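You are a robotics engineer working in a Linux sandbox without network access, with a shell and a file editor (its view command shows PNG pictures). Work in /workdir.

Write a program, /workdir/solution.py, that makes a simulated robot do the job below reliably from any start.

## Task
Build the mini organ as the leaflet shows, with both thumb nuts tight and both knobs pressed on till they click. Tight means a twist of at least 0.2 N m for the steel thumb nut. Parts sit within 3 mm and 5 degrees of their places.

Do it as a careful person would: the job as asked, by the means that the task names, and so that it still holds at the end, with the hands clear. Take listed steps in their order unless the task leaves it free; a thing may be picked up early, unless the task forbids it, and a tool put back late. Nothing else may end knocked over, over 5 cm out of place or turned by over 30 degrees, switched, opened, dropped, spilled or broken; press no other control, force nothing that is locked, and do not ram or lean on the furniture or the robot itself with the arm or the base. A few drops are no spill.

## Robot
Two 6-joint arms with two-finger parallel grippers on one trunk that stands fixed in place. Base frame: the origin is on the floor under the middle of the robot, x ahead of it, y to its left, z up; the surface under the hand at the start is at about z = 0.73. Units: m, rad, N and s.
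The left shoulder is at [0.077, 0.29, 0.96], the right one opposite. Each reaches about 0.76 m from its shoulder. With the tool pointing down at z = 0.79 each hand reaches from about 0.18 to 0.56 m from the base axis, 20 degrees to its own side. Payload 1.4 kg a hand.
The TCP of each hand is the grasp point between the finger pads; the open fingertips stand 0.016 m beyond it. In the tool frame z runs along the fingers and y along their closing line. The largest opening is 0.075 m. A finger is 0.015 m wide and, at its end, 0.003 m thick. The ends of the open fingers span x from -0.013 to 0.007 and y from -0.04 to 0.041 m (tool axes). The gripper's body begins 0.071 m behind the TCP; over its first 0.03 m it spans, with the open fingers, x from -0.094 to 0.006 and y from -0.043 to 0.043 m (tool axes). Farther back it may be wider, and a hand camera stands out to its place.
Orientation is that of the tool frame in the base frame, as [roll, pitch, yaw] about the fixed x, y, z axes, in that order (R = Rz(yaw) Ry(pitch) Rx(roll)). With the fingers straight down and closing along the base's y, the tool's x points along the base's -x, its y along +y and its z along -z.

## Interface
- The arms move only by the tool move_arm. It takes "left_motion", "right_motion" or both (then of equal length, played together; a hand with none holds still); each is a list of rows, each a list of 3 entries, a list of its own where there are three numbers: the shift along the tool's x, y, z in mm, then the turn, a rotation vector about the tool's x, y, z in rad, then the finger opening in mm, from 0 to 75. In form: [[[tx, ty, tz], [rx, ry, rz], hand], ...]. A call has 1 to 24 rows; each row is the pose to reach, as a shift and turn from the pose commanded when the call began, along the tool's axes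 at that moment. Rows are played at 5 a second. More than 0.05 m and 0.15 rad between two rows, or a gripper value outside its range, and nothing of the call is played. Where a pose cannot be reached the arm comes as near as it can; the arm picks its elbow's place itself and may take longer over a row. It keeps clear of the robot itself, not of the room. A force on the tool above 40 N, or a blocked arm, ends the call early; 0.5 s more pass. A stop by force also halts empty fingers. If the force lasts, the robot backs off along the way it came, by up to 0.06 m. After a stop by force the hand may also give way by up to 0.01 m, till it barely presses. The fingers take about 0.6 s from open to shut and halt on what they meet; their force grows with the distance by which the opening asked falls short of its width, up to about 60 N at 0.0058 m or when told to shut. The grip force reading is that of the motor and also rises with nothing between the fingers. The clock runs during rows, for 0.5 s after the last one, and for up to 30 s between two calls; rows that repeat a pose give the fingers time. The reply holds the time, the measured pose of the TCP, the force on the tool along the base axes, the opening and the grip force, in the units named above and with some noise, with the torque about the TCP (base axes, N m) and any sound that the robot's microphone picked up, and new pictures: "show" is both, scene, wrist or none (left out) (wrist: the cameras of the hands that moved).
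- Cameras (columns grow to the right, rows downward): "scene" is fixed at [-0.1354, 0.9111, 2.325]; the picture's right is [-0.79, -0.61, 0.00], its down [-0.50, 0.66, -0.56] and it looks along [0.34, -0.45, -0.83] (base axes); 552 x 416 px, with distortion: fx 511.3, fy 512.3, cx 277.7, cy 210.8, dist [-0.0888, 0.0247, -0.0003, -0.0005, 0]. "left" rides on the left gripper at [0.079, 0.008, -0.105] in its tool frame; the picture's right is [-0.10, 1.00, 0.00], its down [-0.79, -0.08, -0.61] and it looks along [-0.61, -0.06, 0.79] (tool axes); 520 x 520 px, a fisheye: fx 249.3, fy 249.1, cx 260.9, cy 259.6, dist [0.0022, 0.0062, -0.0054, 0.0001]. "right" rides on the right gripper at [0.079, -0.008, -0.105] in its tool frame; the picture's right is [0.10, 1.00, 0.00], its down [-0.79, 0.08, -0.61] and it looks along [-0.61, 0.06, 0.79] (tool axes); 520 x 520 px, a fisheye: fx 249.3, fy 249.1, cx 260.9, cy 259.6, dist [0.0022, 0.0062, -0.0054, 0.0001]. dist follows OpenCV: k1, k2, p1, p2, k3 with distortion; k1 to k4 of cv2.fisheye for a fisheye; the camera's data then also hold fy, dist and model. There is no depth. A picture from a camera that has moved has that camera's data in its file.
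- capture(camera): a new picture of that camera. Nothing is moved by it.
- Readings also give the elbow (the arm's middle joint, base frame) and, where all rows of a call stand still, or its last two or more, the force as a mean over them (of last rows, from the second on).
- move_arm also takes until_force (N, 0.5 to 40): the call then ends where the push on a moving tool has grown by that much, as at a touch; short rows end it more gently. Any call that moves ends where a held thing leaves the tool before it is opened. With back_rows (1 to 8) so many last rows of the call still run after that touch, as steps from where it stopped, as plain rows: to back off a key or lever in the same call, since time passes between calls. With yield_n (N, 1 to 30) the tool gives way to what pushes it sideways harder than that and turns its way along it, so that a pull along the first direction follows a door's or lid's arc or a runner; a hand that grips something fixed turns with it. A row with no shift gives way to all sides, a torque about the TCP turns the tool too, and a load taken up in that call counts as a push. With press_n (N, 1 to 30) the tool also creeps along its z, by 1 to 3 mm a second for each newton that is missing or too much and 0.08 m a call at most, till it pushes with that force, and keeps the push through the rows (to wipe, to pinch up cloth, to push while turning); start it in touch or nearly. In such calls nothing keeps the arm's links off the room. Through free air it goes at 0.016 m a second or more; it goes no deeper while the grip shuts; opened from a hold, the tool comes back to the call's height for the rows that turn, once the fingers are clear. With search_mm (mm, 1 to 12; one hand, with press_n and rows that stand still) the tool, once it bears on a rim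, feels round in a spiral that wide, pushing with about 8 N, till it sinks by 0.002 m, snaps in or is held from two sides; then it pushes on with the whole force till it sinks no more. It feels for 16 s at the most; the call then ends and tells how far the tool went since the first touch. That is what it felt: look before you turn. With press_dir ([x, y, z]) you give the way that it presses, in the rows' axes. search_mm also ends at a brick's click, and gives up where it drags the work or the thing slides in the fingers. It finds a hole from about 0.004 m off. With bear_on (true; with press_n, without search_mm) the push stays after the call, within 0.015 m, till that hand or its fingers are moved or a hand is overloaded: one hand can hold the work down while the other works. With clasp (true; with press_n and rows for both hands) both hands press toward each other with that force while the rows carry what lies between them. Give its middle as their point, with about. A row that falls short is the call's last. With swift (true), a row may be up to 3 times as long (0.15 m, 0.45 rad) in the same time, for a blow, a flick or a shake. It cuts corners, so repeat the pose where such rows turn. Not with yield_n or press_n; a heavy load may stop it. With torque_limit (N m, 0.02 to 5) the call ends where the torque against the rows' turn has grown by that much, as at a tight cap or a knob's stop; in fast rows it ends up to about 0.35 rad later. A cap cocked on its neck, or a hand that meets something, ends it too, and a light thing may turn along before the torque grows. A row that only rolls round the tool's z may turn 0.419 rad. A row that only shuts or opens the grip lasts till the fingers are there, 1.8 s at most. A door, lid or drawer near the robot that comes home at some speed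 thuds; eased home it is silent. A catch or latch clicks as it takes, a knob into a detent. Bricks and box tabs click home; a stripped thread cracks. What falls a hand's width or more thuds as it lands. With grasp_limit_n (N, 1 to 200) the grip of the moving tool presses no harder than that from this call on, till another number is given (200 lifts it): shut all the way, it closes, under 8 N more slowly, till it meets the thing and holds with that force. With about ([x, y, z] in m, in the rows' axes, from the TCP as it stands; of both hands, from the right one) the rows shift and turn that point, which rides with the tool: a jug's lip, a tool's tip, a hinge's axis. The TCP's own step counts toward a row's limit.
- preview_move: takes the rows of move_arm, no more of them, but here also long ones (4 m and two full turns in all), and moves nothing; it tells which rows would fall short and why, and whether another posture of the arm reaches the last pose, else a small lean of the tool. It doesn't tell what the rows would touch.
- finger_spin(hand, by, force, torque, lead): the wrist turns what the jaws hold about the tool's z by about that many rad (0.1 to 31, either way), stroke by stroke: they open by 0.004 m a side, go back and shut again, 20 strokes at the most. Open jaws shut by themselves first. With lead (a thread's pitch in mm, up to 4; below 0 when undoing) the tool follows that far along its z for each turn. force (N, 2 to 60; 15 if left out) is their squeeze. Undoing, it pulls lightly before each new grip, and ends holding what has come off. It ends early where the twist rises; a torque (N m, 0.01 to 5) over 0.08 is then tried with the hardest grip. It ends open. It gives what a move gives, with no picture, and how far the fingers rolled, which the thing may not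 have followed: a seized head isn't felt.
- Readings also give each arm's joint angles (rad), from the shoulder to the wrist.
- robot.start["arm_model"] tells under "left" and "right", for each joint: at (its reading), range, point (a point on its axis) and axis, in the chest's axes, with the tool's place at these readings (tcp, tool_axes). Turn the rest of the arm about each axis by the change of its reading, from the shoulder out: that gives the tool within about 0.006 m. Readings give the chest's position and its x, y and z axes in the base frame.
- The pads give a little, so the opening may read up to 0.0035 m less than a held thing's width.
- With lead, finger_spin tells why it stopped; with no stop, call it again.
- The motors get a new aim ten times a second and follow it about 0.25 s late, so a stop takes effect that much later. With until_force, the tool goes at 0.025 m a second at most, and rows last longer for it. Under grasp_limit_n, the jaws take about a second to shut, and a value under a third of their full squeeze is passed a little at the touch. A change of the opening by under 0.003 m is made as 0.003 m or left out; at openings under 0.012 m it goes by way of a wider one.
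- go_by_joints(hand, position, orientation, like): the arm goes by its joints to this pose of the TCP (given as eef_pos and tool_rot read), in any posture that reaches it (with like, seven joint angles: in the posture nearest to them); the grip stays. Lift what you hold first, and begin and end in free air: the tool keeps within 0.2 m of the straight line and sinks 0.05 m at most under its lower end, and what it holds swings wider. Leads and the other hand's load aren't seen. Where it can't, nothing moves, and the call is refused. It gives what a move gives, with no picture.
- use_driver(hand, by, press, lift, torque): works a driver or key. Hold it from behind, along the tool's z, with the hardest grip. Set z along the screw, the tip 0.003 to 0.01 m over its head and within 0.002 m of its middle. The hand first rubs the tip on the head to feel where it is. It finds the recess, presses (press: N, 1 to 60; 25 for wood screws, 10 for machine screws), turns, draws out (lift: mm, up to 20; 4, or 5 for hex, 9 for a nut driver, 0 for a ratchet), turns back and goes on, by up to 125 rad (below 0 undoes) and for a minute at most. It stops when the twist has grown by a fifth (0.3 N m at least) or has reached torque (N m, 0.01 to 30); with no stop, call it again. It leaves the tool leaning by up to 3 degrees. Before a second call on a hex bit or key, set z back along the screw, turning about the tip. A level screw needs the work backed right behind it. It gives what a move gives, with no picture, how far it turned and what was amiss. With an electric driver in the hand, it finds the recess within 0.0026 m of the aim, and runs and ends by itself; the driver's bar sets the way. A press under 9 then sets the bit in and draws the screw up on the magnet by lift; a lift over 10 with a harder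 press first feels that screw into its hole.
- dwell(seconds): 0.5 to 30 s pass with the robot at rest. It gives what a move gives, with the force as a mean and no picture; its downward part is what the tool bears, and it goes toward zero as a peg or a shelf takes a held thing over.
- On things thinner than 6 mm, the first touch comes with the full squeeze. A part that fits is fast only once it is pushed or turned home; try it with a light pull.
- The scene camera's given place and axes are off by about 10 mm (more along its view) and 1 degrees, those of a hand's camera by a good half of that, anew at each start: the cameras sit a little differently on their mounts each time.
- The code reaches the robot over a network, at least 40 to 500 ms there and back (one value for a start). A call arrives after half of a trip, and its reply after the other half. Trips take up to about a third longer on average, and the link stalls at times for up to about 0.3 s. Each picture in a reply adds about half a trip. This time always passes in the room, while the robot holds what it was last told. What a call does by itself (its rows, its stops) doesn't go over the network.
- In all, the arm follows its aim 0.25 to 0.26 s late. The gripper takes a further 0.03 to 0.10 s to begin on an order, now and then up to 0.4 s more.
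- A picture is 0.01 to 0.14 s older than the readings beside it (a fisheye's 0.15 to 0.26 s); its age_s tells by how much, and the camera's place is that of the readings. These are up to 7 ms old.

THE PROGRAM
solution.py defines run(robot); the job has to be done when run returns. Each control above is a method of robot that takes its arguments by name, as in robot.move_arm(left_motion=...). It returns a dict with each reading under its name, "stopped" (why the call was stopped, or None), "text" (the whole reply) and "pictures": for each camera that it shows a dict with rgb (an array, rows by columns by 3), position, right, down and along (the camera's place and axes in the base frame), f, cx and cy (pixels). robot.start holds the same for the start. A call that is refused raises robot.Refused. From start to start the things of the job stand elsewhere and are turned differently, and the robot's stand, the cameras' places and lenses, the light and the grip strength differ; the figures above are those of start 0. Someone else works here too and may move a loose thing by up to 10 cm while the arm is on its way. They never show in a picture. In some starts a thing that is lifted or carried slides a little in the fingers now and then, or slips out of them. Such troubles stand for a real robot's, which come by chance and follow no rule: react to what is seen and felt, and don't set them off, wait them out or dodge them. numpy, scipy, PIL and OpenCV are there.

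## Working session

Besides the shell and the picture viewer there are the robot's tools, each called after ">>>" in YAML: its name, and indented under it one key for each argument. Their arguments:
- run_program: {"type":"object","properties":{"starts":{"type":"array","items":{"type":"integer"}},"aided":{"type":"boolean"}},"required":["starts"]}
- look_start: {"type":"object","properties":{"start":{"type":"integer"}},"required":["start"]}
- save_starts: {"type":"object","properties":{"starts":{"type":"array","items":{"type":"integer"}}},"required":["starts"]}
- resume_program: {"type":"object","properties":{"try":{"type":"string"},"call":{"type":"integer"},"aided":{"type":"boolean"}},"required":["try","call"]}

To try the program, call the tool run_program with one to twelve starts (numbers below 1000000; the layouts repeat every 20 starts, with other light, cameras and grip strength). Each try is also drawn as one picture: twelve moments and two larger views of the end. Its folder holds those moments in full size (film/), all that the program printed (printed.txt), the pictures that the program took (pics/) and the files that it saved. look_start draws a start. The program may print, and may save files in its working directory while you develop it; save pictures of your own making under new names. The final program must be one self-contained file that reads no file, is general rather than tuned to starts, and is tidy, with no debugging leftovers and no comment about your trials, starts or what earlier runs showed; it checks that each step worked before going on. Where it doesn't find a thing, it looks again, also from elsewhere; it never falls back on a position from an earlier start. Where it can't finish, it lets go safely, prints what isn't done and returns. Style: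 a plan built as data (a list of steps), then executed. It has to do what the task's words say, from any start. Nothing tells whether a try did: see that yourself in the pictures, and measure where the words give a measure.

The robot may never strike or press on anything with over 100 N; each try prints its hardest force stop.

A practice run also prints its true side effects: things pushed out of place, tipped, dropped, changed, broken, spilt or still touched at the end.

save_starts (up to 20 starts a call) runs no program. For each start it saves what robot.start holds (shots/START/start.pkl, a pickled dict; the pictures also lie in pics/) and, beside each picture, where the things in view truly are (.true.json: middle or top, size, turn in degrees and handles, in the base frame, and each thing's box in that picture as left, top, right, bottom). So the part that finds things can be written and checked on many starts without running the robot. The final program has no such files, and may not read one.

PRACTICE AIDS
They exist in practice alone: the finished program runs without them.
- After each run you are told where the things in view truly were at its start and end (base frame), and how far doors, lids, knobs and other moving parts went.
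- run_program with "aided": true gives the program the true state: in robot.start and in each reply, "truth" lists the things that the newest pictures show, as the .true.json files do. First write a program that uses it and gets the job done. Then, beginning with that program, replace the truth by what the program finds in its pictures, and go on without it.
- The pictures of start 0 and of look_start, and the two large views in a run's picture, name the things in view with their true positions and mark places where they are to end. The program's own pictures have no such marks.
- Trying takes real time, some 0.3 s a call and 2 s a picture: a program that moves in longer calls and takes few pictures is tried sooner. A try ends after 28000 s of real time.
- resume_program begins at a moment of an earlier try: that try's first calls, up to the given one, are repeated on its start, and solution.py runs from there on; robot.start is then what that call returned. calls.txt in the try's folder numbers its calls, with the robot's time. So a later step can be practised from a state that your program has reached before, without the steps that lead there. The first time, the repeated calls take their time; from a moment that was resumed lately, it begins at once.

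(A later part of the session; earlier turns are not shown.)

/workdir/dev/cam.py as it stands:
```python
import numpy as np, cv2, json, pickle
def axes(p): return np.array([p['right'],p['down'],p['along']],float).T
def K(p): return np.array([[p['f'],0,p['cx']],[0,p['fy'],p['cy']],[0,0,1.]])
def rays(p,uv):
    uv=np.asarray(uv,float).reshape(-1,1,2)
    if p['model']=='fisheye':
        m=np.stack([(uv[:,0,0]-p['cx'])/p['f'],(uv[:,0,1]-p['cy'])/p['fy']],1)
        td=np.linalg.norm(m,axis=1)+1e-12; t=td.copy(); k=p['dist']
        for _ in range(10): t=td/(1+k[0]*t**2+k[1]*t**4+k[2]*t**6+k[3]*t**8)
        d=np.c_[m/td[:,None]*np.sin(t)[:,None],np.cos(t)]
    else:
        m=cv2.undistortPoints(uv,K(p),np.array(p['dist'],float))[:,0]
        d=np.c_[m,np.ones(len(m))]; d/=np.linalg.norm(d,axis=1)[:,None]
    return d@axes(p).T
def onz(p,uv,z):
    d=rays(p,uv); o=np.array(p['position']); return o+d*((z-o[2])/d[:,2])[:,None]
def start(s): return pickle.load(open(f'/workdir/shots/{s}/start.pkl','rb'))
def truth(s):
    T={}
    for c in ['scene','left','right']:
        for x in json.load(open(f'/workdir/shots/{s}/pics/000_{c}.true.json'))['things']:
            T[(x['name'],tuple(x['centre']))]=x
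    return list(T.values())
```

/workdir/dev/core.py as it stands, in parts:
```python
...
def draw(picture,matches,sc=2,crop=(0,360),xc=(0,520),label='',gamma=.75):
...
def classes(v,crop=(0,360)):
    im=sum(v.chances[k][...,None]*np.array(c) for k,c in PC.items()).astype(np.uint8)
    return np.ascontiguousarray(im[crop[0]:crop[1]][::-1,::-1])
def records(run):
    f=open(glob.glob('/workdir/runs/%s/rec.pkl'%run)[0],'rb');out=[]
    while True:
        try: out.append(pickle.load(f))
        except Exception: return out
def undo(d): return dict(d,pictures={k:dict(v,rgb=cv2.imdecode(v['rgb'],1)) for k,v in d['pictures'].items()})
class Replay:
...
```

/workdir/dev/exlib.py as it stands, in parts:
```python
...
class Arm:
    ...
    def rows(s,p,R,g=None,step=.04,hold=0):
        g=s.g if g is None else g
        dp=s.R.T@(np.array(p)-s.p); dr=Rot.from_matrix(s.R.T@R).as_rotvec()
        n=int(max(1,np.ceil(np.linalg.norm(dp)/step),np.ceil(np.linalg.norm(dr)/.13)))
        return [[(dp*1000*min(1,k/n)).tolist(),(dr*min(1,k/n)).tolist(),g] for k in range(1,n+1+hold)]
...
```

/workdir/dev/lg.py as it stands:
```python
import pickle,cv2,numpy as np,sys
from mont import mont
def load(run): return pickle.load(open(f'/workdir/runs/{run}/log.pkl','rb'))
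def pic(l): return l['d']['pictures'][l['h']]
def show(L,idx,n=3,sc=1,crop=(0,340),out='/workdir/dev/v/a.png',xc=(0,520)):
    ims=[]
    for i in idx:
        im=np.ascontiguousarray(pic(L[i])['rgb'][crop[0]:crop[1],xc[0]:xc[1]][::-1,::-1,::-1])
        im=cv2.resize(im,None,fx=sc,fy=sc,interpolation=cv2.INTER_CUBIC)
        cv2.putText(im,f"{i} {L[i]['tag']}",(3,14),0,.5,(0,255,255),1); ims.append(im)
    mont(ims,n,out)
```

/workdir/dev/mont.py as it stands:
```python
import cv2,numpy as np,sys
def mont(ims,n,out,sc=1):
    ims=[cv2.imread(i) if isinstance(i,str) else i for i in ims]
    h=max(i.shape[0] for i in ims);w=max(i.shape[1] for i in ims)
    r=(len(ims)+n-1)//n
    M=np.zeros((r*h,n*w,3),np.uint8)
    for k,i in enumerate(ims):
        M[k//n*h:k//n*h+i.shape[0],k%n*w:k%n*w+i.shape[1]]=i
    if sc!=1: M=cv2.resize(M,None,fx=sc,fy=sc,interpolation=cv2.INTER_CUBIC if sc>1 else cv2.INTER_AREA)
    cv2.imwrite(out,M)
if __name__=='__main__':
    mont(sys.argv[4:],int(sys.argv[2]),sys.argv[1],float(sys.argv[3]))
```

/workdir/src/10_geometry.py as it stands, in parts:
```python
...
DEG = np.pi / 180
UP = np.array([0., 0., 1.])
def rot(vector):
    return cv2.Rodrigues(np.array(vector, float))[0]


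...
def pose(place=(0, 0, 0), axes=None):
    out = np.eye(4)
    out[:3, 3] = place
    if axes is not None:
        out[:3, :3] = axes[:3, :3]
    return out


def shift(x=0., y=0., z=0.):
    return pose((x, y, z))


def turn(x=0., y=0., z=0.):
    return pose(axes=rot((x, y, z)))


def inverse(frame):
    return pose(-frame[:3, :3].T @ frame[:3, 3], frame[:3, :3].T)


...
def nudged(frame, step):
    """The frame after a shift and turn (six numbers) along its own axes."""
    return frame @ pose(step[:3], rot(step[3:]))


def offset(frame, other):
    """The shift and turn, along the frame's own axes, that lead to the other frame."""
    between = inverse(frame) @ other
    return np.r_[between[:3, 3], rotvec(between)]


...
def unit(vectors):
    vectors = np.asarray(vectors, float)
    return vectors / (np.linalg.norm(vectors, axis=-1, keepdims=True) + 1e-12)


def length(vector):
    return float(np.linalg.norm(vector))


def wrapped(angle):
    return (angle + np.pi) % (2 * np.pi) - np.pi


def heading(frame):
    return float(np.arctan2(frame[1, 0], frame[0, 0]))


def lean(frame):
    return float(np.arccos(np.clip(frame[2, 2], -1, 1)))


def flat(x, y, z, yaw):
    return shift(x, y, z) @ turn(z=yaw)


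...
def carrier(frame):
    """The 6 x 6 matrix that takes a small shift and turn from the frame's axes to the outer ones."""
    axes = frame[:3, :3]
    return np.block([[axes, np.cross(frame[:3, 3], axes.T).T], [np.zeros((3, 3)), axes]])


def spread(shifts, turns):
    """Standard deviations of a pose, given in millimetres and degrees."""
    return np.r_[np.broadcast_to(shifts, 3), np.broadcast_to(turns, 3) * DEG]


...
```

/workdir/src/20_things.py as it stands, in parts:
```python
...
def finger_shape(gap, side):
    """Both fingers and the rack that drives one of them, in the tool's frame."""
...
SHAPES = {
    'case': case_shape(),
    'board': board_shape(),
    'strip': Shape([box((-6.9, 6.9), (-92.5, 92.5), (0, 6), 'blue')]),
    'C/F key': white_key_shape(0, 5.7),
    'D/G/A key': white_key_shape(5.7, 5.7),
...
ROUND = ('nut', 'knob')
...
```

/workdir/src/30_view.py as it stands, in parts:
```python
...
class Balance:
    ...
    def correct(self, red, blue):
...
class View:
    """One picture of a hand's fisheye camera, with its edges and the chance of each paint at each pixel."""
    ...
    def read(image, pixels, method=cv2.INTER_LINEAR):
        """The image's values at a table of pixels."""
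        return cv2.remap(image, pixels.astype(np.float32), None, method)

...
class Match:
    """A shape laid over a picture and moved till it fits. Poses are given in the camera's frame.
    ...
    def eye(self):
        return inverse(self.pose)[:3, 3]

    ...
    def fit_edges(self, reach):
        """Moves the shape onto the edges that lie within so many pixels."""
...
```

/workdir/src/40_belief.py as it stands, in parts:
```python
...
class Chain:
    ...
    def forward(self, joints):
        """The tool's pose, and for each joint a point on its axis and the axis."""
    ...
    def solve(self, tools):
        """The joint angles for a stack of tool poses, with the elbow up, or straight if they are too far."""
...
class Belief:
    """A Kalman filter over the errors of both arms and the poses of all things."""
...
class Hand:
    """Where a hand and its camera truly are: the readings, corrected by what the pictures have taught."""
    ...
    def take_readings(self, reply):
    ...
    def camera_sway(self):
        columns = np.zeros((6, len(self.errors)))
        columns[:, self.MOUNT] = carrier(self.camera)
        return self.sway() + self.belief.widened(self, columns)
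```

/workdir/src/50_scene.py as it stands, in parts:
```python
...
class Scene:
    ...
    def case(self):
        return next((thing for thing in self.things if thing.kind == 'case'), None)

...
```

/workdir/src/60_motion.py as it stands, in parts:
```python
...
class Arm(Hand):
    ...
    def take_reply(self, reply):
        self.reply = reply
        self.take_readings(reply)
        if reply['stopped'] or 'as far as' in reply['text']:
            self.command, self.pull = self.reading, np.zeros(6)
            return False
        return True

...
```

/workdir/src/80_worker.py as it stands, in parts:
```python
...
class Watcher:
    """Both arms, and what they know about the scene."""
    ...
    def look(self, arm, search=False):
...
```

View /workdir/dev/v/a.png

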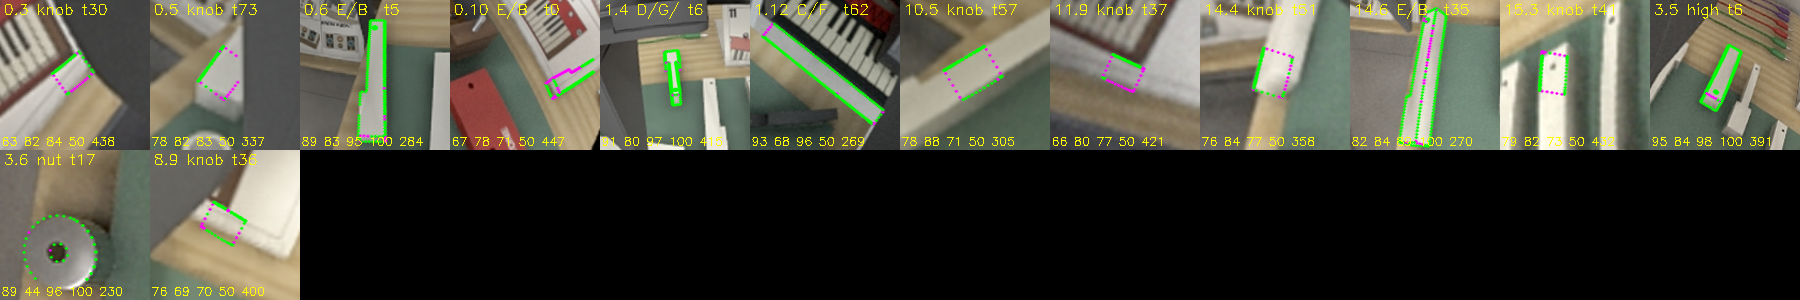

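```bash
cd /workdir/dev && cat > t5.py <<'E'
from t4 import *
run=sys.argv[1];s=int(run.split('start')[1]);want=[int(x) for x in sys.argv[2:]]
R=Replay(run);w=Watcher(R);sc=w.scene;ims=[]
def one(a,n,search):
    before=list(sc.things);k=w.look(a,search);m=k.matches.get(sc.case)
    if not want: print(n,a.name[0],m and (np.array([m.edges,m.paint,m.shown,m.surprise]),(m.step/spread(1,1)).round(1)),sc.case and (sc.case.pose[:3,3].round(),round(lean(sc.case.pose)/DEG,1)),'sur',np.array([x.surprise for x in k.matches.values()][1:5]).round(1),'-',[t.kind for t in before if t not in sc.things])
    if n in want: ims.extend([draw(k.view.lens,k.matches.values(),sc=1.3,label=str(n)),cv2.resize(classes(k.view),None,fx=1.3,fy=1.3)])
for a in w.arms: one(a,0,False)
for c in R.calls[1:]:
    d=undo(c[4]);a=w.arms['right_motion' in c[3]];a.take_reply(d)
    if d['pictures']: one(a,c[1],bool(sc.case))
    if want and c[1]>=max(want): break
if ims: mont(ims,2,'v/a.png')
else:
    for a in w.arms: print((a.errors/a.ERRORS).reshape(-1,6)[[0,1,2,3,6,7]].round(1).tolist())
E
python t5.py 008_start19 | sed 's/array//g'; python t5.py 008_start8| sed 's/array//g'
```

```text
0 l None None sur [] - []
0 r (([0.64, 0.79, 0.81, 3.61]), ([-20.8, -13.5,   1.8,  -0.8,  -2.1,   3.9])) (([492.,  48., 738.]), 0.3) sur [] - []
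2 l (([0.76, 0.85, 0.79, 2.63]), ([ -3. , -19.7,  -5.7,   0.2,  -0.1,   3. ])) (([492.,  48., 738.]), 0.1) sur [2.2 1.7 0.9 1.6] - []
3 l (([0.78, 0.8 , 0.72, 1.04]), ([-2. ,  2.3, -3.3,  0.3,  0.5,  0.2])) (([493.,  48., 738.]), 0.3) sur [3.7 2.5 2.2 1.5] - []
4 l (([0.71, 0.8 , 0.77, 1.94]), ([-1.1,  0.6, -3. ,  0.4,  0.1,  0. ])) (([493.,  48., 738.]), 0.3) sur [2.4 1.4 1.4 1.1] - []
5 l None (([493.,  48., 738.]), 0.3) sur [2.4 1.7 2.7 0.9] - []
6 l None (([493.,  48., 738.]), 0.3) sur [1.1 0.8 0.6 0.5] - []
7 l (([0.78, 0.81, 1.  , 1.48]), ([-1. , -0.3, -1.1,  0.2,  0.2, -0.1])) (([493.,  48., 737.]), 0.3) sur [1.6 1.5 1.1 1.9] - []
9 r (([0.69, 0.82, 0.96, 4.37]), ([ 0.6,  9.1, -6.4,  1.3, -0.4, -0.1])) (([493.,  48., 737.]), 0.3) sur [3.3 2.7 3.4 0.9] - []
10 r (([0.73, 0.8 , 0.74, 2.56]), ([ 1.8,  4.5,  1.1,  0.3, -0.5, -0.2])) (([492.,  48., 737.]), 0.2) sur [4.3 2.3 0.9 2.5] - []
11 r (([0.67, 0.81, 0.84, 2.98]), ([-0. , -4.3, -0.7, -0.1, -0. , -0.3])) (([491.,  48., 737.]), 0.2) sur [1.2 1.7 1.  0.6] - []
12 r None (([491.,  48., 737.]), 0.2) sur [1.9 1.6 1.7 1.9] - []
13 r (([0.82, 0.76, 0.15, 4.11]), ([ -9. , -16.9,  -4.8,  -0.5,   0.6,   0.3])) (([491.,  37., 737.]), 0.3) sur [1.6 2.3 2.9 2.2] - []
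14 r (([0.69, 0.78, 1.  , 4.36]), ([-0.9,  4.9, -1.2, -0.4, -0.2,  0.2])) (([491.,  38., 736.]), 0.6) sur [1.5 1.3 1.3] - []
[[0.1, 2.2, 0.2, -1.2, -1.9, 0.4], [-1.6, -0.1, -0.6, 0.2, -0.4, -1.9], [0.0, -0.4, 0.4, -1.5, 0.2, 0.0], [-0.5, 0.3, -0.1, -0.6, 0.2, 0.0], [0.3, 0.4, -1.1, -0.7, 0.2, -2.0], [0.9, 0.4, 1.6, 1.2, 0.1, -0.6]]
[[4.6, 0.7, 0.7, -1.8, 1.5, 2.5], [-0.1, 0.8, -0.9, 1.1, -0.3, 1.8], [0.0, 0.3, 0.4, -1.1, 0.6, 0.0], [0.4, -0.2, -0.1, -0.5, 0.6, 1.9], [2.1, 0.8, -0.6, 0.3, -0.4, -0.5], [0.9, -1.3, -2.0, 1.0, 2.3, -0.4]]
0 l (([0.64, 0.8 , 0.93, 1.11]), ([-20.7,   3. ,  -4.8,  -0.5,   2.8,  -0.3])) (([397.,  67., 738.]), 0.0) sur [] - []
0 r (([0.84, 0.83, 0.98, 3.61]), ([ 1.6, 18. , -0.4,  0.5, -4.8,  1.6])) (([394.,  68., 738.]), 0.2) sur [] - []
2 l (([0.62, 0.81, 0.77, 1.  ]), ([ 1.2, -1.7,  0.3, -0.3,  0.1, -0.2])) (([396.,  71., 738.]), 0.5) sur [1.8 1.5 1.3 1. ] - []
3 l (([0.66, 0.78, 0.74, 2.13]), ([-3.7, -3.2, -0.5, -0.6,  0.3, -0.1])) (([396.,  70., 738.]), 0.6) sur [1.4 2.6 2.2 2.2] - ['C/F key', 'D/G/A key']
4 l (([0.63, 0.77, 0.8 , 4.67]), ([-6.2,  4.2, -4.7,  0.4,  0.5, -0.1])) (([395.,  71., 737.]), 0.4) sur [2.6 2.8 2.3 2.3] - []
5 l None (([395.,  71., 737.]), 0.4) sur [1.5 1.5 1.4 1.9] - ['C/F key', 'D/G/A key']
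6 l (([0.68, 0.74, 0.22, 3.25]), ([-7.7, -0.1, -2. , -0.2,  0.5, -0.4])) (([394.,  71., 737.]), 0.5) sur [1.9 1.7 3.2 2.2] - []
7 l (([0.67, 0.79, 0.95, 1.61]), ([-0.3, -1.7,  1.1, -0. , -0. , -0.1])) (([395.,  71., 737.]), 0.4) sur [0.9 2.2 3.1 1.7] - []
9 r (([0.71, 0.85, 0.79, 2.98]), ([-8.6, 12.1,  2.2,  1.1, -0.2, -0.3])) (([396.,  76., 737.]), 0.5) sur [2.5 2.6 2.8 2. ] - []
10 r (([0.74, 0.83, 0.62, 3.65]), ([ 1.6,  9.5,  6.9,  1.3, -0.5,  0.1])) (([395.,  76., 737.]), 0.2) sur [1.1 2.8 3.1 1. ] - []
11 r (([0.67, 0.79, 0.8 , 1.79]), ([ 0.1, -2.3, -0.5, -0.1, -0.1, -0. ])) (([395.,  76., 736.]), 0.2) sur [1.5 4.1 1.7 1.2] - []
12 r None (([394.,  75., 736.]), 0.1) sur [2.2 2.2 2.1 2.2] - []
13 r (([0.86, 0.81, 0.24, 3.  ]), ([ -5.4, -12.1,  -3.1,  -0.3,   0.4,   0.6])) (([395.,  64., 736.]), 0.2) sur [1.1 2.2 1.7 1.8] - ['knob']
14 r (([0.54, 0.72, 0.97, 0.94]), ([ 1.1, -0. , -0.3, -0. , -0.2, -0. ])) (([395.,  65., 736.]), 0.1) sur [2.5 1.6 1.5 1.5] - []
[[3.1, 1.0, 1.4, -1.6, 0.4, -1.8], [1.8, -1.2, 0.5, -0.9, 1.0, 0.1], [0.0, -0.4, -0.2, 0.0, 0.1, -0.0], [-0.4, 0.2, 0.5, -0.6, 0.1, -0.2], [0.1, 0.5, -0.6, 0.5, -0.8, -0.0], [0.7, -1.2, -0.1, 0.6, -0.1, -0.9]]
[[4.5, 2.0, -0.8, -1.9, 1.1, 2.1], [-2.7, -0.8, 0.1, 2.1, -0.2, 0.1], [0.0, -0.4, 0.1, -0.1, 0.0, -0.0], [1.4, 0.3, 0.2, 0.2, 0.0, 0.5], [1.0, 0.8, 0.2, -0.6, 0.2, 0.5], [-0.7, 0.7, -1.2, 1.2, -0.1, 1.1]]
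```

```bash
cd /workdir/dev && cat > cal0.py <<'E'
from t4 import *
def job(run):
    s=int(run.split('start')[1]);rs=records(run);st=undo(rs[0][4]);B=Belief();H={h:Hand(B,st,h) for h in('left','right')};T=cam.truth(s%20);out=[];pics={}
    for t in T: t['f']=flat(*np.array(t['centre'][:2])*1000,738,(t['yaw']+90)*DEG)
    C=[t for t in T if 'case' in t['name']][0]
    for r in rs:
        if r[0]=='call':
            d=undo(r[4]);pics.update(d['pictures'])
            for h in H:
                if h+'_motion' in r[3]: H[h].take_readings(d)
            continue
        _,n,h,ms,x=r;a=H[h]
        if not x['things']: continue
        v=View(pics[h],a.balance);cam0=C['f']@inverse(x['things'][0][1])@x['camera'];obs=[]
        for m in ms:
            f=cam0@m['pose'];d=[length(f[:3,3]-t['f'][:3,3]) for t in T];t=T[int(np.argmin(d))]
            if min(d)>18 or t['tilt'] or lean(f)>.1 or not m['ok'] or m['kind'] in('cover',*ROUND) or m['sc'][4]<.6 or t['foot_top_z'][0]<.737: continue
            tf=t['f']
            if abs(wrapped(heading(f)-heading(tf)))>1:
                if m['kind'] not in('strip','board'): continue
                tf=tf@turn(z=np.pi)
            cov=[(finger_shape(a.gap,a.side),inverse(x['camera'])@x['tool'])]+[(SHAPES[o['kind']],o['pose']) for o in ms if o is not m and o['ok'] and lean(cam0@o['pose'])<.2]
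            mm=Match(v,SHAPES[m['kind']],m['pose'],np.diag(spread(10,5)**2),cov)
            if not mm.visible: continue
            for _ in range(3): mm.fit_edges(2)
            obs.append((m['kind'],tf,mm.pose,np.linalg.inv(np.linalg.inv(mm.information+mm.firmness)+np.diag(spread((.4,.4,.2),(.2,.2,.35))**2))))
        if not obs: continue
        c=cam0
        for _ in range(5):
            A=np.zeros((6,6));b=np.zeros(6);chi=[]
            for k,tf,p,W in obs:
                e=offset(c@p,tf);J=carrier(inverse(p));q=e@W@e;w=1/(1+q/15);chi.append(q);A+=w*J.T@W@J;b+=w*J.T@W@e
            c=nudged(c,np.linalg.solve(A,b))
        fm=Match(v,finger_shape(a.gap,a.side),inverse(x['camera'])@x['tool'],np.diag(spread(5,2)**2),[])
        for _ in range(3): fm.fit_edges(3)
        out.append(dict(s=s,n=n,h=h,cam=c,info=A,chi=np.median(chi),k=len(obs),reading=a.reading,joints=a.joints,slack=a.slack,fing=fm.pose,finfo=fm.information))
    return out
if __name__=='__main__':
    import multiprocessing as mp
    cv2.setNumThreads(1)
    D=sum(mp.Pool(2).map(job,[os.path.basename(r) for r in sorted(glob.glob('/workdir/runs/008*'))],1),[]);pickle.dump(D,open('cal.pkl','wb'))
    print(len(D),np.percentile([d['chi'] for d in D],[10,50,90]),np.median([np.sqrt(np.diag(np.linalg.inv(d['info'])))/spread(1,1) for d in D],0))
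E
python cal0.py; cat > cal1.py <<'E'
from core import *
D=pickle.load(open('cal.pkl','rb'))
names=['BASE','ZERO','SAG','GEAR','LASH','MOUNT','L1','L2','L3','L4','L5']
S0=np.r_[spread(5,.5),Hand.ERRORS[6:30],Hand.ERRORS[42:48],np.tile(spread(2,.3),5)]
G=[]
for s in sorted({d['s'] for d in D}):
  for h in('left','right'):
    ds=[d for d in D if d['s']==s and d['h']==h and (d['k']>=3 or d['n']==0)];a=Hand(Belief(),cam.start(s),h);G.append((a,ds))
def lin(a,d,x):
    a.slack=d['slack'];a.errors[:30]=x[:30];a.errors[42:48]=x[30:36];a.reading=d['reading'];a.joints=d['joints'];a.correct(0)
    J=carrier(inverse(a.camera))@a.camera_sway();fr=np.eye(4);L=[]
    for p,ax,an,nx in zip(a.chain.points,a.chain.axes,d['joints']-a.chain.home,a.chain.points[1:]):
        t=rot(ax*an);fr=fr@pose(p-t@p,t);yv=a.chain.axes[1];xv=unit(nx-p-yv*((nx-p)@yv)+1e-3*UP);L.append(carrier(inverse(a.camera)@fr@pose(nx,np.array([xv,yv,np.cross(xv,yv)]).T)))
    L=np.hstack(L);return np.c_[J[:,:30],J[:,42:48],L],offset(a.camera,d['cam'])-L@x[36:],J[:,30:36]
S=S0.copy();P=np.full(6,.12*DEG);X=[np.zeros(len(S)) for g in G]
for it in range(25):
    m2=[];p2=[];res=[]
    for i,(a,ds) in enumerate(G):
        A=np.diag(1/S**2);b=-A@X[i];rows=[]
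        for d in ds:
            J,e,Jp=lin(a,d,X[i]);W=np.linalg.inv(np.linalg.inv(d['info'])+Jp@np.diag(P**2)@Jp.T)*(1 if d['n'] else 1e-6);A=A+J.T@W@J;b=b+J.T@W@e;rows.append((J,e,Jp,W))
        Cv=np.linalg.inv(A);dx=Cv@b;X[i]+=dx;m2.append(X[i]**2+np.diag(Cv))
        for d,(J,e,Jp,W) in zip(ds,rows):
            e=e-J@dx;K=np.diag(P**2)@Jp.T@W;res.append((d['n'],e/spread(1,1),e@W@e*(1 if d['n'] else 1e6)))
            if d['n']: p2.append((K@e)**2+np.diag(np.diag(P**2)-K@Jp@np.diag(P**2)+K@J@Cv@J.T@K.T))
    if it>2: S=np.sqrt(np.mean(m2,0));P=np.sqrt(np.mean(p2,0))
U=np.r_[spread(1,1),[DEG]*12,[.01]*6,[DEG]*6,np.tile(spread(1,1),6)]
for j,n in enumerate(names): sl=slice(6*j,6*j+6);print(n.ljust(6),(S/U)[sl],'mean L',(np.mean(X[::2],0)/U)[sl],'R',(np.mean(X[1::2],0)/U)[sl])
print('PLAY',P/DEG)
for st in(0,1): r=[x for x in res if (x[0]==0)==st];print(st,np.mean([x[1] for x in r],0),np.std([x[1] for x in r],0),np.median([x[2] for x in r]))
E
python cal1.py
```

```text
155 [ 0.    8.87 24.24] [0.89 0.93 0.58 0.21 0.17 0.15]
BASE   [20.57  1.25  1.63  0.06  0.79  0.25] mean L [14.69 -0.03 -0.32  0.01 -0.63 -0.04] R [17.26 -0.21 -0.02  0.01 -0.8   0.04]
ZERO   [0.19 0.35 0.42 2.35 1.07 1.89] mean L [ 0.02  0.12  0.11  0.35  0.1  -0.09] R [0.03 0.12 0.03 0.68 0.39 1.09]
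SAG    [0.01 0.16 1.11 0.82 0.49 0.2 ] mean L [ 0.   -0.06 -0.69 -0.46  0.    0.  ] R [ 0.   -0.07 -0.58 -0.14  0.02 -0.  ]
GEAR   [0.09 0.22 0.14 0.26 0.29 0.09] mean L [ 0.    0.05 -0.03 -0.01  0.   -0.01] R [-0.01  0.04 -0.01 -0.    0.01 -0.01]
LASH   [0.09 0.02 0.07 0.02 0.09 0.03] mean L [-0.09 -0.   -0.01  0.01 -0.01 -0.01] R [-0.04  0.   -0.02  0.    0.03 -0.  ]
MOUNT  [3.22 3.29 6.45 0.37 0.4  0.34] mean L [-0.4  -0.87 -1.17 -0.2  -0.04 -0.01] R [ 0.91  0.18 -2.36 -0.2   0.17  0.11]
L1     [1.34 0.87 1.1  0.16 0.24 0.27] mean L [-0.29  0.02  0.08 -0.03  0.06  0.05] R [ 0.16  0.07 -0.24  0.02  0.06  0.  ]
L2     [0.72 0.87 1.14 0.1  0.25 0.14] mean L [-0.09  0.02 -0.12 -0.01  0.04  0.04] R [ 0.13  0.07 -0.23 -0.01  0.01 -0.05]
L3     [0.72 0.87 1.27 0.25 0.3  0.21] mean L [-0.07  0.02 -0.2   0.03  0.01 -0.02] R [ 0.07  0.07 -0.02 -0.05  0.01 -0.01]
L4     [1.34 0.87 1.04 0.27 0.28 0.32] mean L [ 0.3   0.02  0.03  0.03  0.01 -0.01] R [ 0.03  0.07  0.09  0.01  0.02 -0.05]
L5     [1.19 0.9  1.16 0.37 0.24 0.27] mean L [-0.08 -0.05  0.12 -0.01 -0.01  0.01] R [-0.13  0.1   0.02  0.07  0.02 -0.  ]
PLAY [0.05 0.05 0.05 0.06 0.11 0.05]
0 [-0.2   0.05 -0.17 -0.01  0.05  0.03] [1.31 1.55 1.13 0.33 0.22 0.2 ] 2.243139922179485
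1 [-1.5   3.45 -0.94  0.2   0.12  0.  ] [1.39 1.77 0.83 0.24 0.25 0.19] 9.344510393829749
```

```bash
cd /workdir/dev && cat >> cal1.py <<'E'
if len(sys.argv)>1:
  for (a,ds),x in zip(G,X): print(ds[0]['s'],a.name[0],len(ds),'x@960 %.1f x@760 %.1f'%(x[0]+960*x[4],x[0]+760*x[4]),(x/U)[:6].round(1),(x/U)[6:12].round(1),(x/U)[13:16].round(1),(x/U)[30:36].round(1),(np.mean([offset(a.given_mount,inverse(d['fing'])) for d in ds],0)/spread(1,1)).round(1))
E
python cal1.py v | tail -24
```

```text
0 l 7 x@960 2.8 x@760 5.6 [16.3 -0.1  0.1  0.  -0.8 -0.1] [0.  0.1 0.1 0.5 0.8 0.5] [-0.1 -0.5 -0.9] [-3.6  4.  -0.1 -0.4  0.3  0.3] [-1.3  6.3  1.6  0.6 -0.7  0.4]
0 r 5 x@960 1.2 x@760 5.4 [21.4  0.2 -0.3  0.  -1.2  0.1] [0.  0.3 0.1 0.2 0.4 0.2] [-0.1 -0.5  0. ] [-1.9 -1.1  1.7 -0.  -0.2 -0. ] [-3.9 -0.7  2.3  0.6  0.1 -0.2]
1 l 7 x@960 15.4 x@760 19.3 [34.1 -0.4 -0.7  0.  -1.1  0. ] [-0.   0.3  0.2  2.4 -0.5  0.1] [-0.1 -1.4 -0.1] [-3.3 -4.7 -1.7  0.  -0.3 -0.1] [-0.9 -5.2  3.5  1.  -1.4  0. ]
1 r 6 x@960 0.1 x@760 2.1 [ 9.7  1.   0.1 -0.  -0.6  0.2] [ 0.1  0.1  0.1  0.   2.  -0. ] [-0.  -0.3  0. ] [-3.5  0.2 -0.2 -0.5  0.   0.1] [-3.4  2.7  3.1  0.7  0.2  0. ]
2 l 6 x@960 -1.3 x@760 0.3 [ 6.2  0.8 -0.4 -0.  -0.4 -0. ] [ 0.  -0.1  0.1 -1.2  0.3  2.9] [ 0.  -0.8 -0.9] [-1.3  1.7  1.2 -0.2  0.1 -0. ] [ 1.5  1.4  5.6  0.7 -1.1  0.7]
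2 r 4 x@960 -18.3 x@760 -15.6 [-5.4 -0.9 -0.3  0.  -0.8 -0.1] [-0.   0.  -0.1 -4.2 -0.1  2.1] [-0.  -0.6 -0.6] [  1.2  -0.3 -14.9  -0.2   0.3   0.3] [ -3.    1.1 -12.    1.1   1.4  -0.1]
3 l 4 x@960 27.7 x@760 29.4 [35.7  0.5 -0.4 -0.  -0.5  0. ] [-0.   0.1  0.1  5.1 -0.6 -1.4] [-0.  -1.3 -0.3] [-1.9 -4.5 -9.5  0.2  0.3  0.3] [ 0.5 -5.  -6.9  1.2 -0.9  1.1]
3 r 5 x@960 13.3 x@760 17.1 [31.6 -1.1 -0.6  0.  -1.1 -0.1] [-0.   0.4  0.   1.9 -0.4  0.7] [-0.2 -1.2 -0.2] [-2.2  1.1  1.8 -0.4 -0.   0.1] [-3.3 -1.2  6.3 -0.   0.2  0.1]
8 l 7 x@960 -7.9 x@760 -5.5 [ 3.6 -2.1  0.1 -0.  -0.7 -0.3] [ 0.1 -0.   0.3 -2.7  1.4  0.9] [-0.  -1.3  0.2] [ 4.5 -2.1 -5.1 -0.4 -0.1 -0.2] [ 1.8 -1.6  0.1  1.2 -0.  -0.1]
8 r 6 x@960 28.6 x@760 32.3 [46.3 -1.3  0.3  0.1 -1.1  0.1] [ 0.1 -0.   0.3  5.  -0.8  1.5] [-0.  -1.5 -0. ] [-3.1  0.1 -7.  -0.2  0.5  0.4] [-3.9  2.7 -6.9  0.9  0.5  0.4]
10 l 6 x@960 8.5 x@760 10.7 [19.2  0.4 -0.9 -0.  -0.6 -0.2] [0.1 0.1 0.2 0.6 1.1 1.4] [-0.  -1.2 -0.4] [-1.7 -1.5  2.7 -0.1  0.   0. ] [-1.6 -4.8  8.6  0.5 -0.3  0.4]
10 r 6 x@960 -2.4 x@760 -0.9 [ 5.   0.8  0.1 -0.  -0.4  0.2] [ 0.1  0.1 -0.   0.2  1.6  1.4] [-0.1 -0.  -0.5] [ 3.8 -0.5 -2.4  0.1 -0.1 -0.1] [ 4.1  0.7  1.   1.  -0.   0.5]
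11 l 7 x@960 -11.1 x@760 -9.2 [-2.1  0.2 -0.1  0.  -0.5  0.1] [-0.   0.  -0.  -2.9 -0.6 -0.3] [-0.1 -0.4 -0.7] [-1.2  1.8  4.5 -0.6 -0.6 -0.3] [-0.2  1.2  8.2  0.1 -1.1  0.1]
11 r 5 x@960 3.6 x@760 5.6 [13.3 -0.2 -0.  -0.  -0.6  0.1] [ 0.1  0.1 -0.   0.7  1.6  2.4] [-0.1 -0.5 -0.1] [ 2.6  0.5 -2.3 -0.4  0.4  0.2] [2.1 1.7 0.2 0.  0.5 0.2]
12 l 7 x@960 9.3 x@760 12.5 [24.8  1.6 -0.7  0.  -0.9  0.1] [-0.   0.4  0.   1.5 -0.8  1.5] [-0.1 -0.7 -0. ] [ 1.2 -4.7 -1.1 -0.1 -0.1 -0.1] [ 3.5 -6.2  4.1  0.7 -1.1  0.2]
12 r 6 x@960 0.8 x@760 3.2 [12.2  0.2  0.4  0.  -0.7  0.2] [ 0.1  0.  -0.   1.   1.5  2. ] [-0.1  0.   0. ] [ 1.9  1.9 -2.2  0.   0.1  0.1] [-0.3  4.8 -2.6  1.   0.5 -0.1]
14 l 6 x@960 -7.2 x@760 -3.7 [ 9.6 -0.5  0.3  0.  -1.  -0. ] [ 0.   0.2  0.  -1.9  0.  -1.3] [-0.2 -0.3 -0. ] [-1.9  1.7 -1.3 -0.3  0.   0.1] [-1.7  2.8  0.3  0.5 -0.3  0.5]
14 r 6 x@960 5.7 x@760 9.3 [23.2  0.3  0.1 -0.  -1.   0. ] [0.  0.3 0.  1.5 0.3 0.1] [-0.1 -0.1  0. ] [ 4.5  0.8  0.9 -0.5  0.4  0.1] [3.5 3.4 2.4 0.2 0.5 0.2]
15 l 6 x@960 8.4 x@760 8.5 [ 8.6  0.3 -0.2 -0.  -0.  -0.1] [0.1 0.  0.1 1.4 0.4 1.4] [-0.  -0.3 -0.8] [ 0.5 -1.3 -8.4 -0.7  0.1 -0. ] [ 3.2 -1.9 -2.9  0.3 -1.2  0.5]
15 r 4 x@960 -1.1 x@760 1.0 [ 9.   0.1  0.4  0.  -0.6 -0. ] [-0.   0.1 -0.1  0.3  0.4  0.7] [-0.  -0.1  0.1] [-2.6  3.6 -0.7 -0.1 -0.4 -0.1] [-7.4  5.4 -1.5  0.4  0.9 -0.6]
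18 l 6 x@960 7.8 x@760 9.1 [14.  -0.4 -0.6 -0.  -0.4 -0.2] [ 0.1  0.2  0.1  2.1  0.5 -3. ] [-0.1  0.  -0.9] [-0.5 -4.2  0.5 -0.3 -0.3 -0. ] [ 1.9 -4.9  5.2  0.5 -1.3  0.4]
18 r 4 x@960 -1.1 x@760 1.5 [11.3 -0.   0.2  0.  -0.7 -0.1] [-0.1  0.1  0.  -0.8 -1.1 -1.7] [-0.1 -0.9  0.2] [ 4.1  0.1 11.2 -0.2  0.6  0.1] [ 3.5 -0.9 14.4  0.8  0.7  0. ]
19 l 6 x@960 -1.9 x@760 -0.2 [ 6.4 -0.6 -0.5  0.1 -0.5  0.1] [-0.1  0.2  0.1 -0.6 -0.8 -3.6] [-0.1 -0.1 -0.7] [ 4.4  3.4  4.3  0.4 -0.   0. ] [ 5.   1.9  9.5  0.9 -0.7  0.1]
19 r 5 x@960 15.7 x@760 18.6 [29.6 -1.6 -0.5  0.1 -0.8 -0.2] [-0.1  0.   0.1  2.2 -0.7  3.6] [-0.  -1.2 -0.5] [  6.2  -4.2 -14.2  -0.1   0.5   0.2] [  2.2  -3.9 -12.    0.9   1.8  -0.1]
```

```bash
cd /workdir/dev && python - <<'E'
s=open('cal1.py').read()
s=s.replace("'L1','L2','L3','L4','L5']","'TCPJ','TCPW','J1FR','L4','L5']").replace("np.tile(spread(2,.3),5)]","np.full(6,DEG),spread(.01,1),spread(6,.3),spread(2,.3),spread(2,.3)]").replace("np.tile(spread(1,1),6)]","spread(1,1),[DEG]*6,np.tile(spread(1,1),4)]")
s=s.replace("    L=np.hstack(L);","    Wt=carrier(inverse(a.camera)@pose(a.pose[:3,3]));L[2]=L[0];L[1]=Wt;L[0]=Wt[:,3:]@a.chain.forward(a.joints)[2].T\n    L=np.hstack(L);").replace('range(25)','range(45)').replace('spread(5,.5)','spread(8,.5)')
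open('cal2.py','w').write(s)
E
python cal2.py
```

```text
BASE   [14.73  1.31  1.12  0.06  0.42  0.2 ] mean L [ 9.5  -0.01 -0.16  0.02 -0.29 -0.05] R [ 9.19 -0.2   0.06  0.   -0.26  0.04]
ZERO   [0.14 0.18 0.32 2.63 0.78 1.78] mean L [ 0.02  0.03  0.07  0.68  0.11 -0.07] R [0.02 0.04 0.02 1.06 0.26 0.88]
SAG    [0.01 0.1  0.84 0.81 0.45 0.2 ] mean L [ 0.   -0.02 -0.51 -0.45 -0.    0.  ] R [ 0.   -0.03 -0.36 -0.16  0.01 -0.  ]
GEAR   [0.06 0.18 0.1  0.22 0.27 0.06] mean L [ 0.    0.04 -0.02 -0.   -0.   -0.01] R [-0.    0.04 -0.   -0.01  0.01 -0.  ]
LASH   [0.1  0.03 0.05 0.02 0.1  0.02] mean L [-0.1   0.   -0.01  0.   -0.02 -0.  ] R [-0.05  0.01 -0.01 -0.    0.03 -0.  ]
MOUNT  [3.26 3.59 6.49 0.4  0.46 0.27] mean L [-0.33 -1.09 -1.   -0.23 -0.09 -0.02] R [ 0.88  0.85 -3.   -0.23  0.24  0.07]
TCPJ   [0.3  0.23 0.23 0.23 0.37 0.49] mean L [ 0.02  0.04  0.04  0.04  0.06 -0.02] R [-0.08  0.04  0.04  0.04  0.02  0.05]
TCPW   [0.01 0.01 0.01 0.17 0.68 0.3 ] mean L [ 0.   -0.   -0.   -0.09 -0.36 -0.02] R [ 0.   -0.    0.    0.06 -0.63 -0.08]
J1FR   [1.65 0.51 1.11 0.12 0.16 0.49] mean L [-0.45  0.    0.08 -0.02  0.03  0.06] R [ 0.43  0.02 -0.28  0.01  0.03  0.03]
L4     [1.24 0.5  0.94 0.23 0.28 0.36] mean L [ 0.27  0.    0.01  0.03  0.01 -0.01] R [ 0.02  0.02  0.14  0.01  0.03 -0.07]
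L5     [1.07 0.55 1.03 0.61 0.25 0.27] mean L [-0.06 -0.03  0.1  -0.06 -0.01  0.01] R [-0.2   0.04  0.03  0.19  0.03 -0.01]
PLAY [0.04 0.07 0.04 0.05 0.08 0.04]
0 [-0.2   0.04 -0.19 -0.02  0.05  0.03] [1.35 1.61 1.12 0.33 0.22 0.2 ] 2.4800735352701953
1 [-1.56  3.12 -1.    0.24  0.12  0.  ] [1.54 1.81 0.78 0.25 0.25 0.18] 9.539649223139808
```

```bash
cd /workdir/dev && python - <<'E'
s=open('cal1.py').read()
s=s[:s.index('if len(sys.argv)')].replace("np.tile(spread(2,.3),5)]","np.tile(spread(.01,.001),5)]").replace('range(25)','range(30)').replace('spread(5,.5)','spread(8,.5)')
s+='''
for n in range(0,6):
    E=[]
    for (a,ds),x in zip(G,X):
        if n<len(ds) and (n or ds[0]['n']==0): lin(a,ds[n],x);E.append((a.pose-a.reading)[:3,3]*(1,a.side,1))
    print(n,np.mean(E,0),np.std(E,0))
for k in (0,1):
    F=[np.mean([offset(shift(z=16),nudged(a.given_mount,x[30:36])@d['fing']@shift(z=16)) for d in ds],0)/spread(1,1) for (a,ds),x in list(zip(G,X))[k::2]]
    print(np.mean(F,0),np.std(F,0))
X=np.array(X);print(np.polyfit(X[:,9],X[:,0]+760*X[:,4],1),np.corrcoef(X[:,9],X[:,0]+760*X[:,4])[0,1])
'''
open('cal3.py','w').write(s)
E
python cal3.py | grep -v '^L[1-5]'
```

```text
BASE   [21.07  1.26  1.56  0.06  0.82  0.36] mean L [15.3   0.01 -0.37  0.01 -0.67 -0.05] R [17.5  -0.17  0.03  0.01 -0.82  0.09]
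ZERO   [0.2  0.58 0.4  2.43 1.24 2.  ] mean L [ 0.01  0.29  0.12  0.35  0.06 -0.14] R [0.03 0.34 0.01 0.7  0.48 1.23]
SAG    [0.01 0.14 1.11 0.91 0.47 0.2 ] mean L [ 0.   -0.04 -0.68 -0.55 -0.    0.  ] R [ 0.   -0.05 -0.5  -0.16  0.01 -0.  ]
GEAR   [0.07 0.19 0.13 0.25 0.28 0.07] mean L [ 0.    0.04 -0.02 -0.   -0.   -0.01] R [-0.    0.03 -0.01 -0.    0.01 -0.  ]
LASH   [0.1  0.02 0.06 0.02 0.08 0.02] mean L [-0.11 -0.   -0.01  0.01 -0.01 -0.01] R [-0.06  0.   -0.02  0.    0.03 -0.  ]
MOUNT  [3.2  3.69 6.33 0.38 0.42 0.33] mean L [-0.34 -1.28 -0.59 -0.21 -0.05 -0.02] R [ 0.94  0.55 -2.55 -0.19  0.18  0.1 ]
PLAY [0.05 0.05 0.05 0.06 0.1  0.04]
0 [-0.22  0.06 -0.19 -0.01  0.06  0.03] [1.38 1.56 1.15 0.33 0.23 0.21] 2.705592294413801
1 [-1.41  3.39 -0.96  0.22  0.13  0.01] [1.42 1.64 0.77 0.24 0.23 0.17] 8.109032192065019
0 [0.52 2.4  0.69] [1.29 3.   2.78]
1 [ 0.97  3.6  -0.51] [2.45 6.73 2.34]
2 [0.39 2.91 0.51] [2.12 6.26 2.06]
3 [-0.19  0.09  0.62] [1.21 3.99 2.07]
4 [-0.29 -1.76 -0.28] [1.94 3.99 2.96]
5 [-0.66  0.65  0.42] [1.17 3.25 3.3 ]
[ 0.28  0.62 -4.19 -0.31 -0.94 -0.77] [0.37 0.78 1.32 0.3  0.27 0.37]
[ 0.21  0.66 -2.32  0.2  -0.84  0.32] [0.67 0.66 1.83 0.25 0.28 0.47]
[259.81   4.11] 0.9430610954356438
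```

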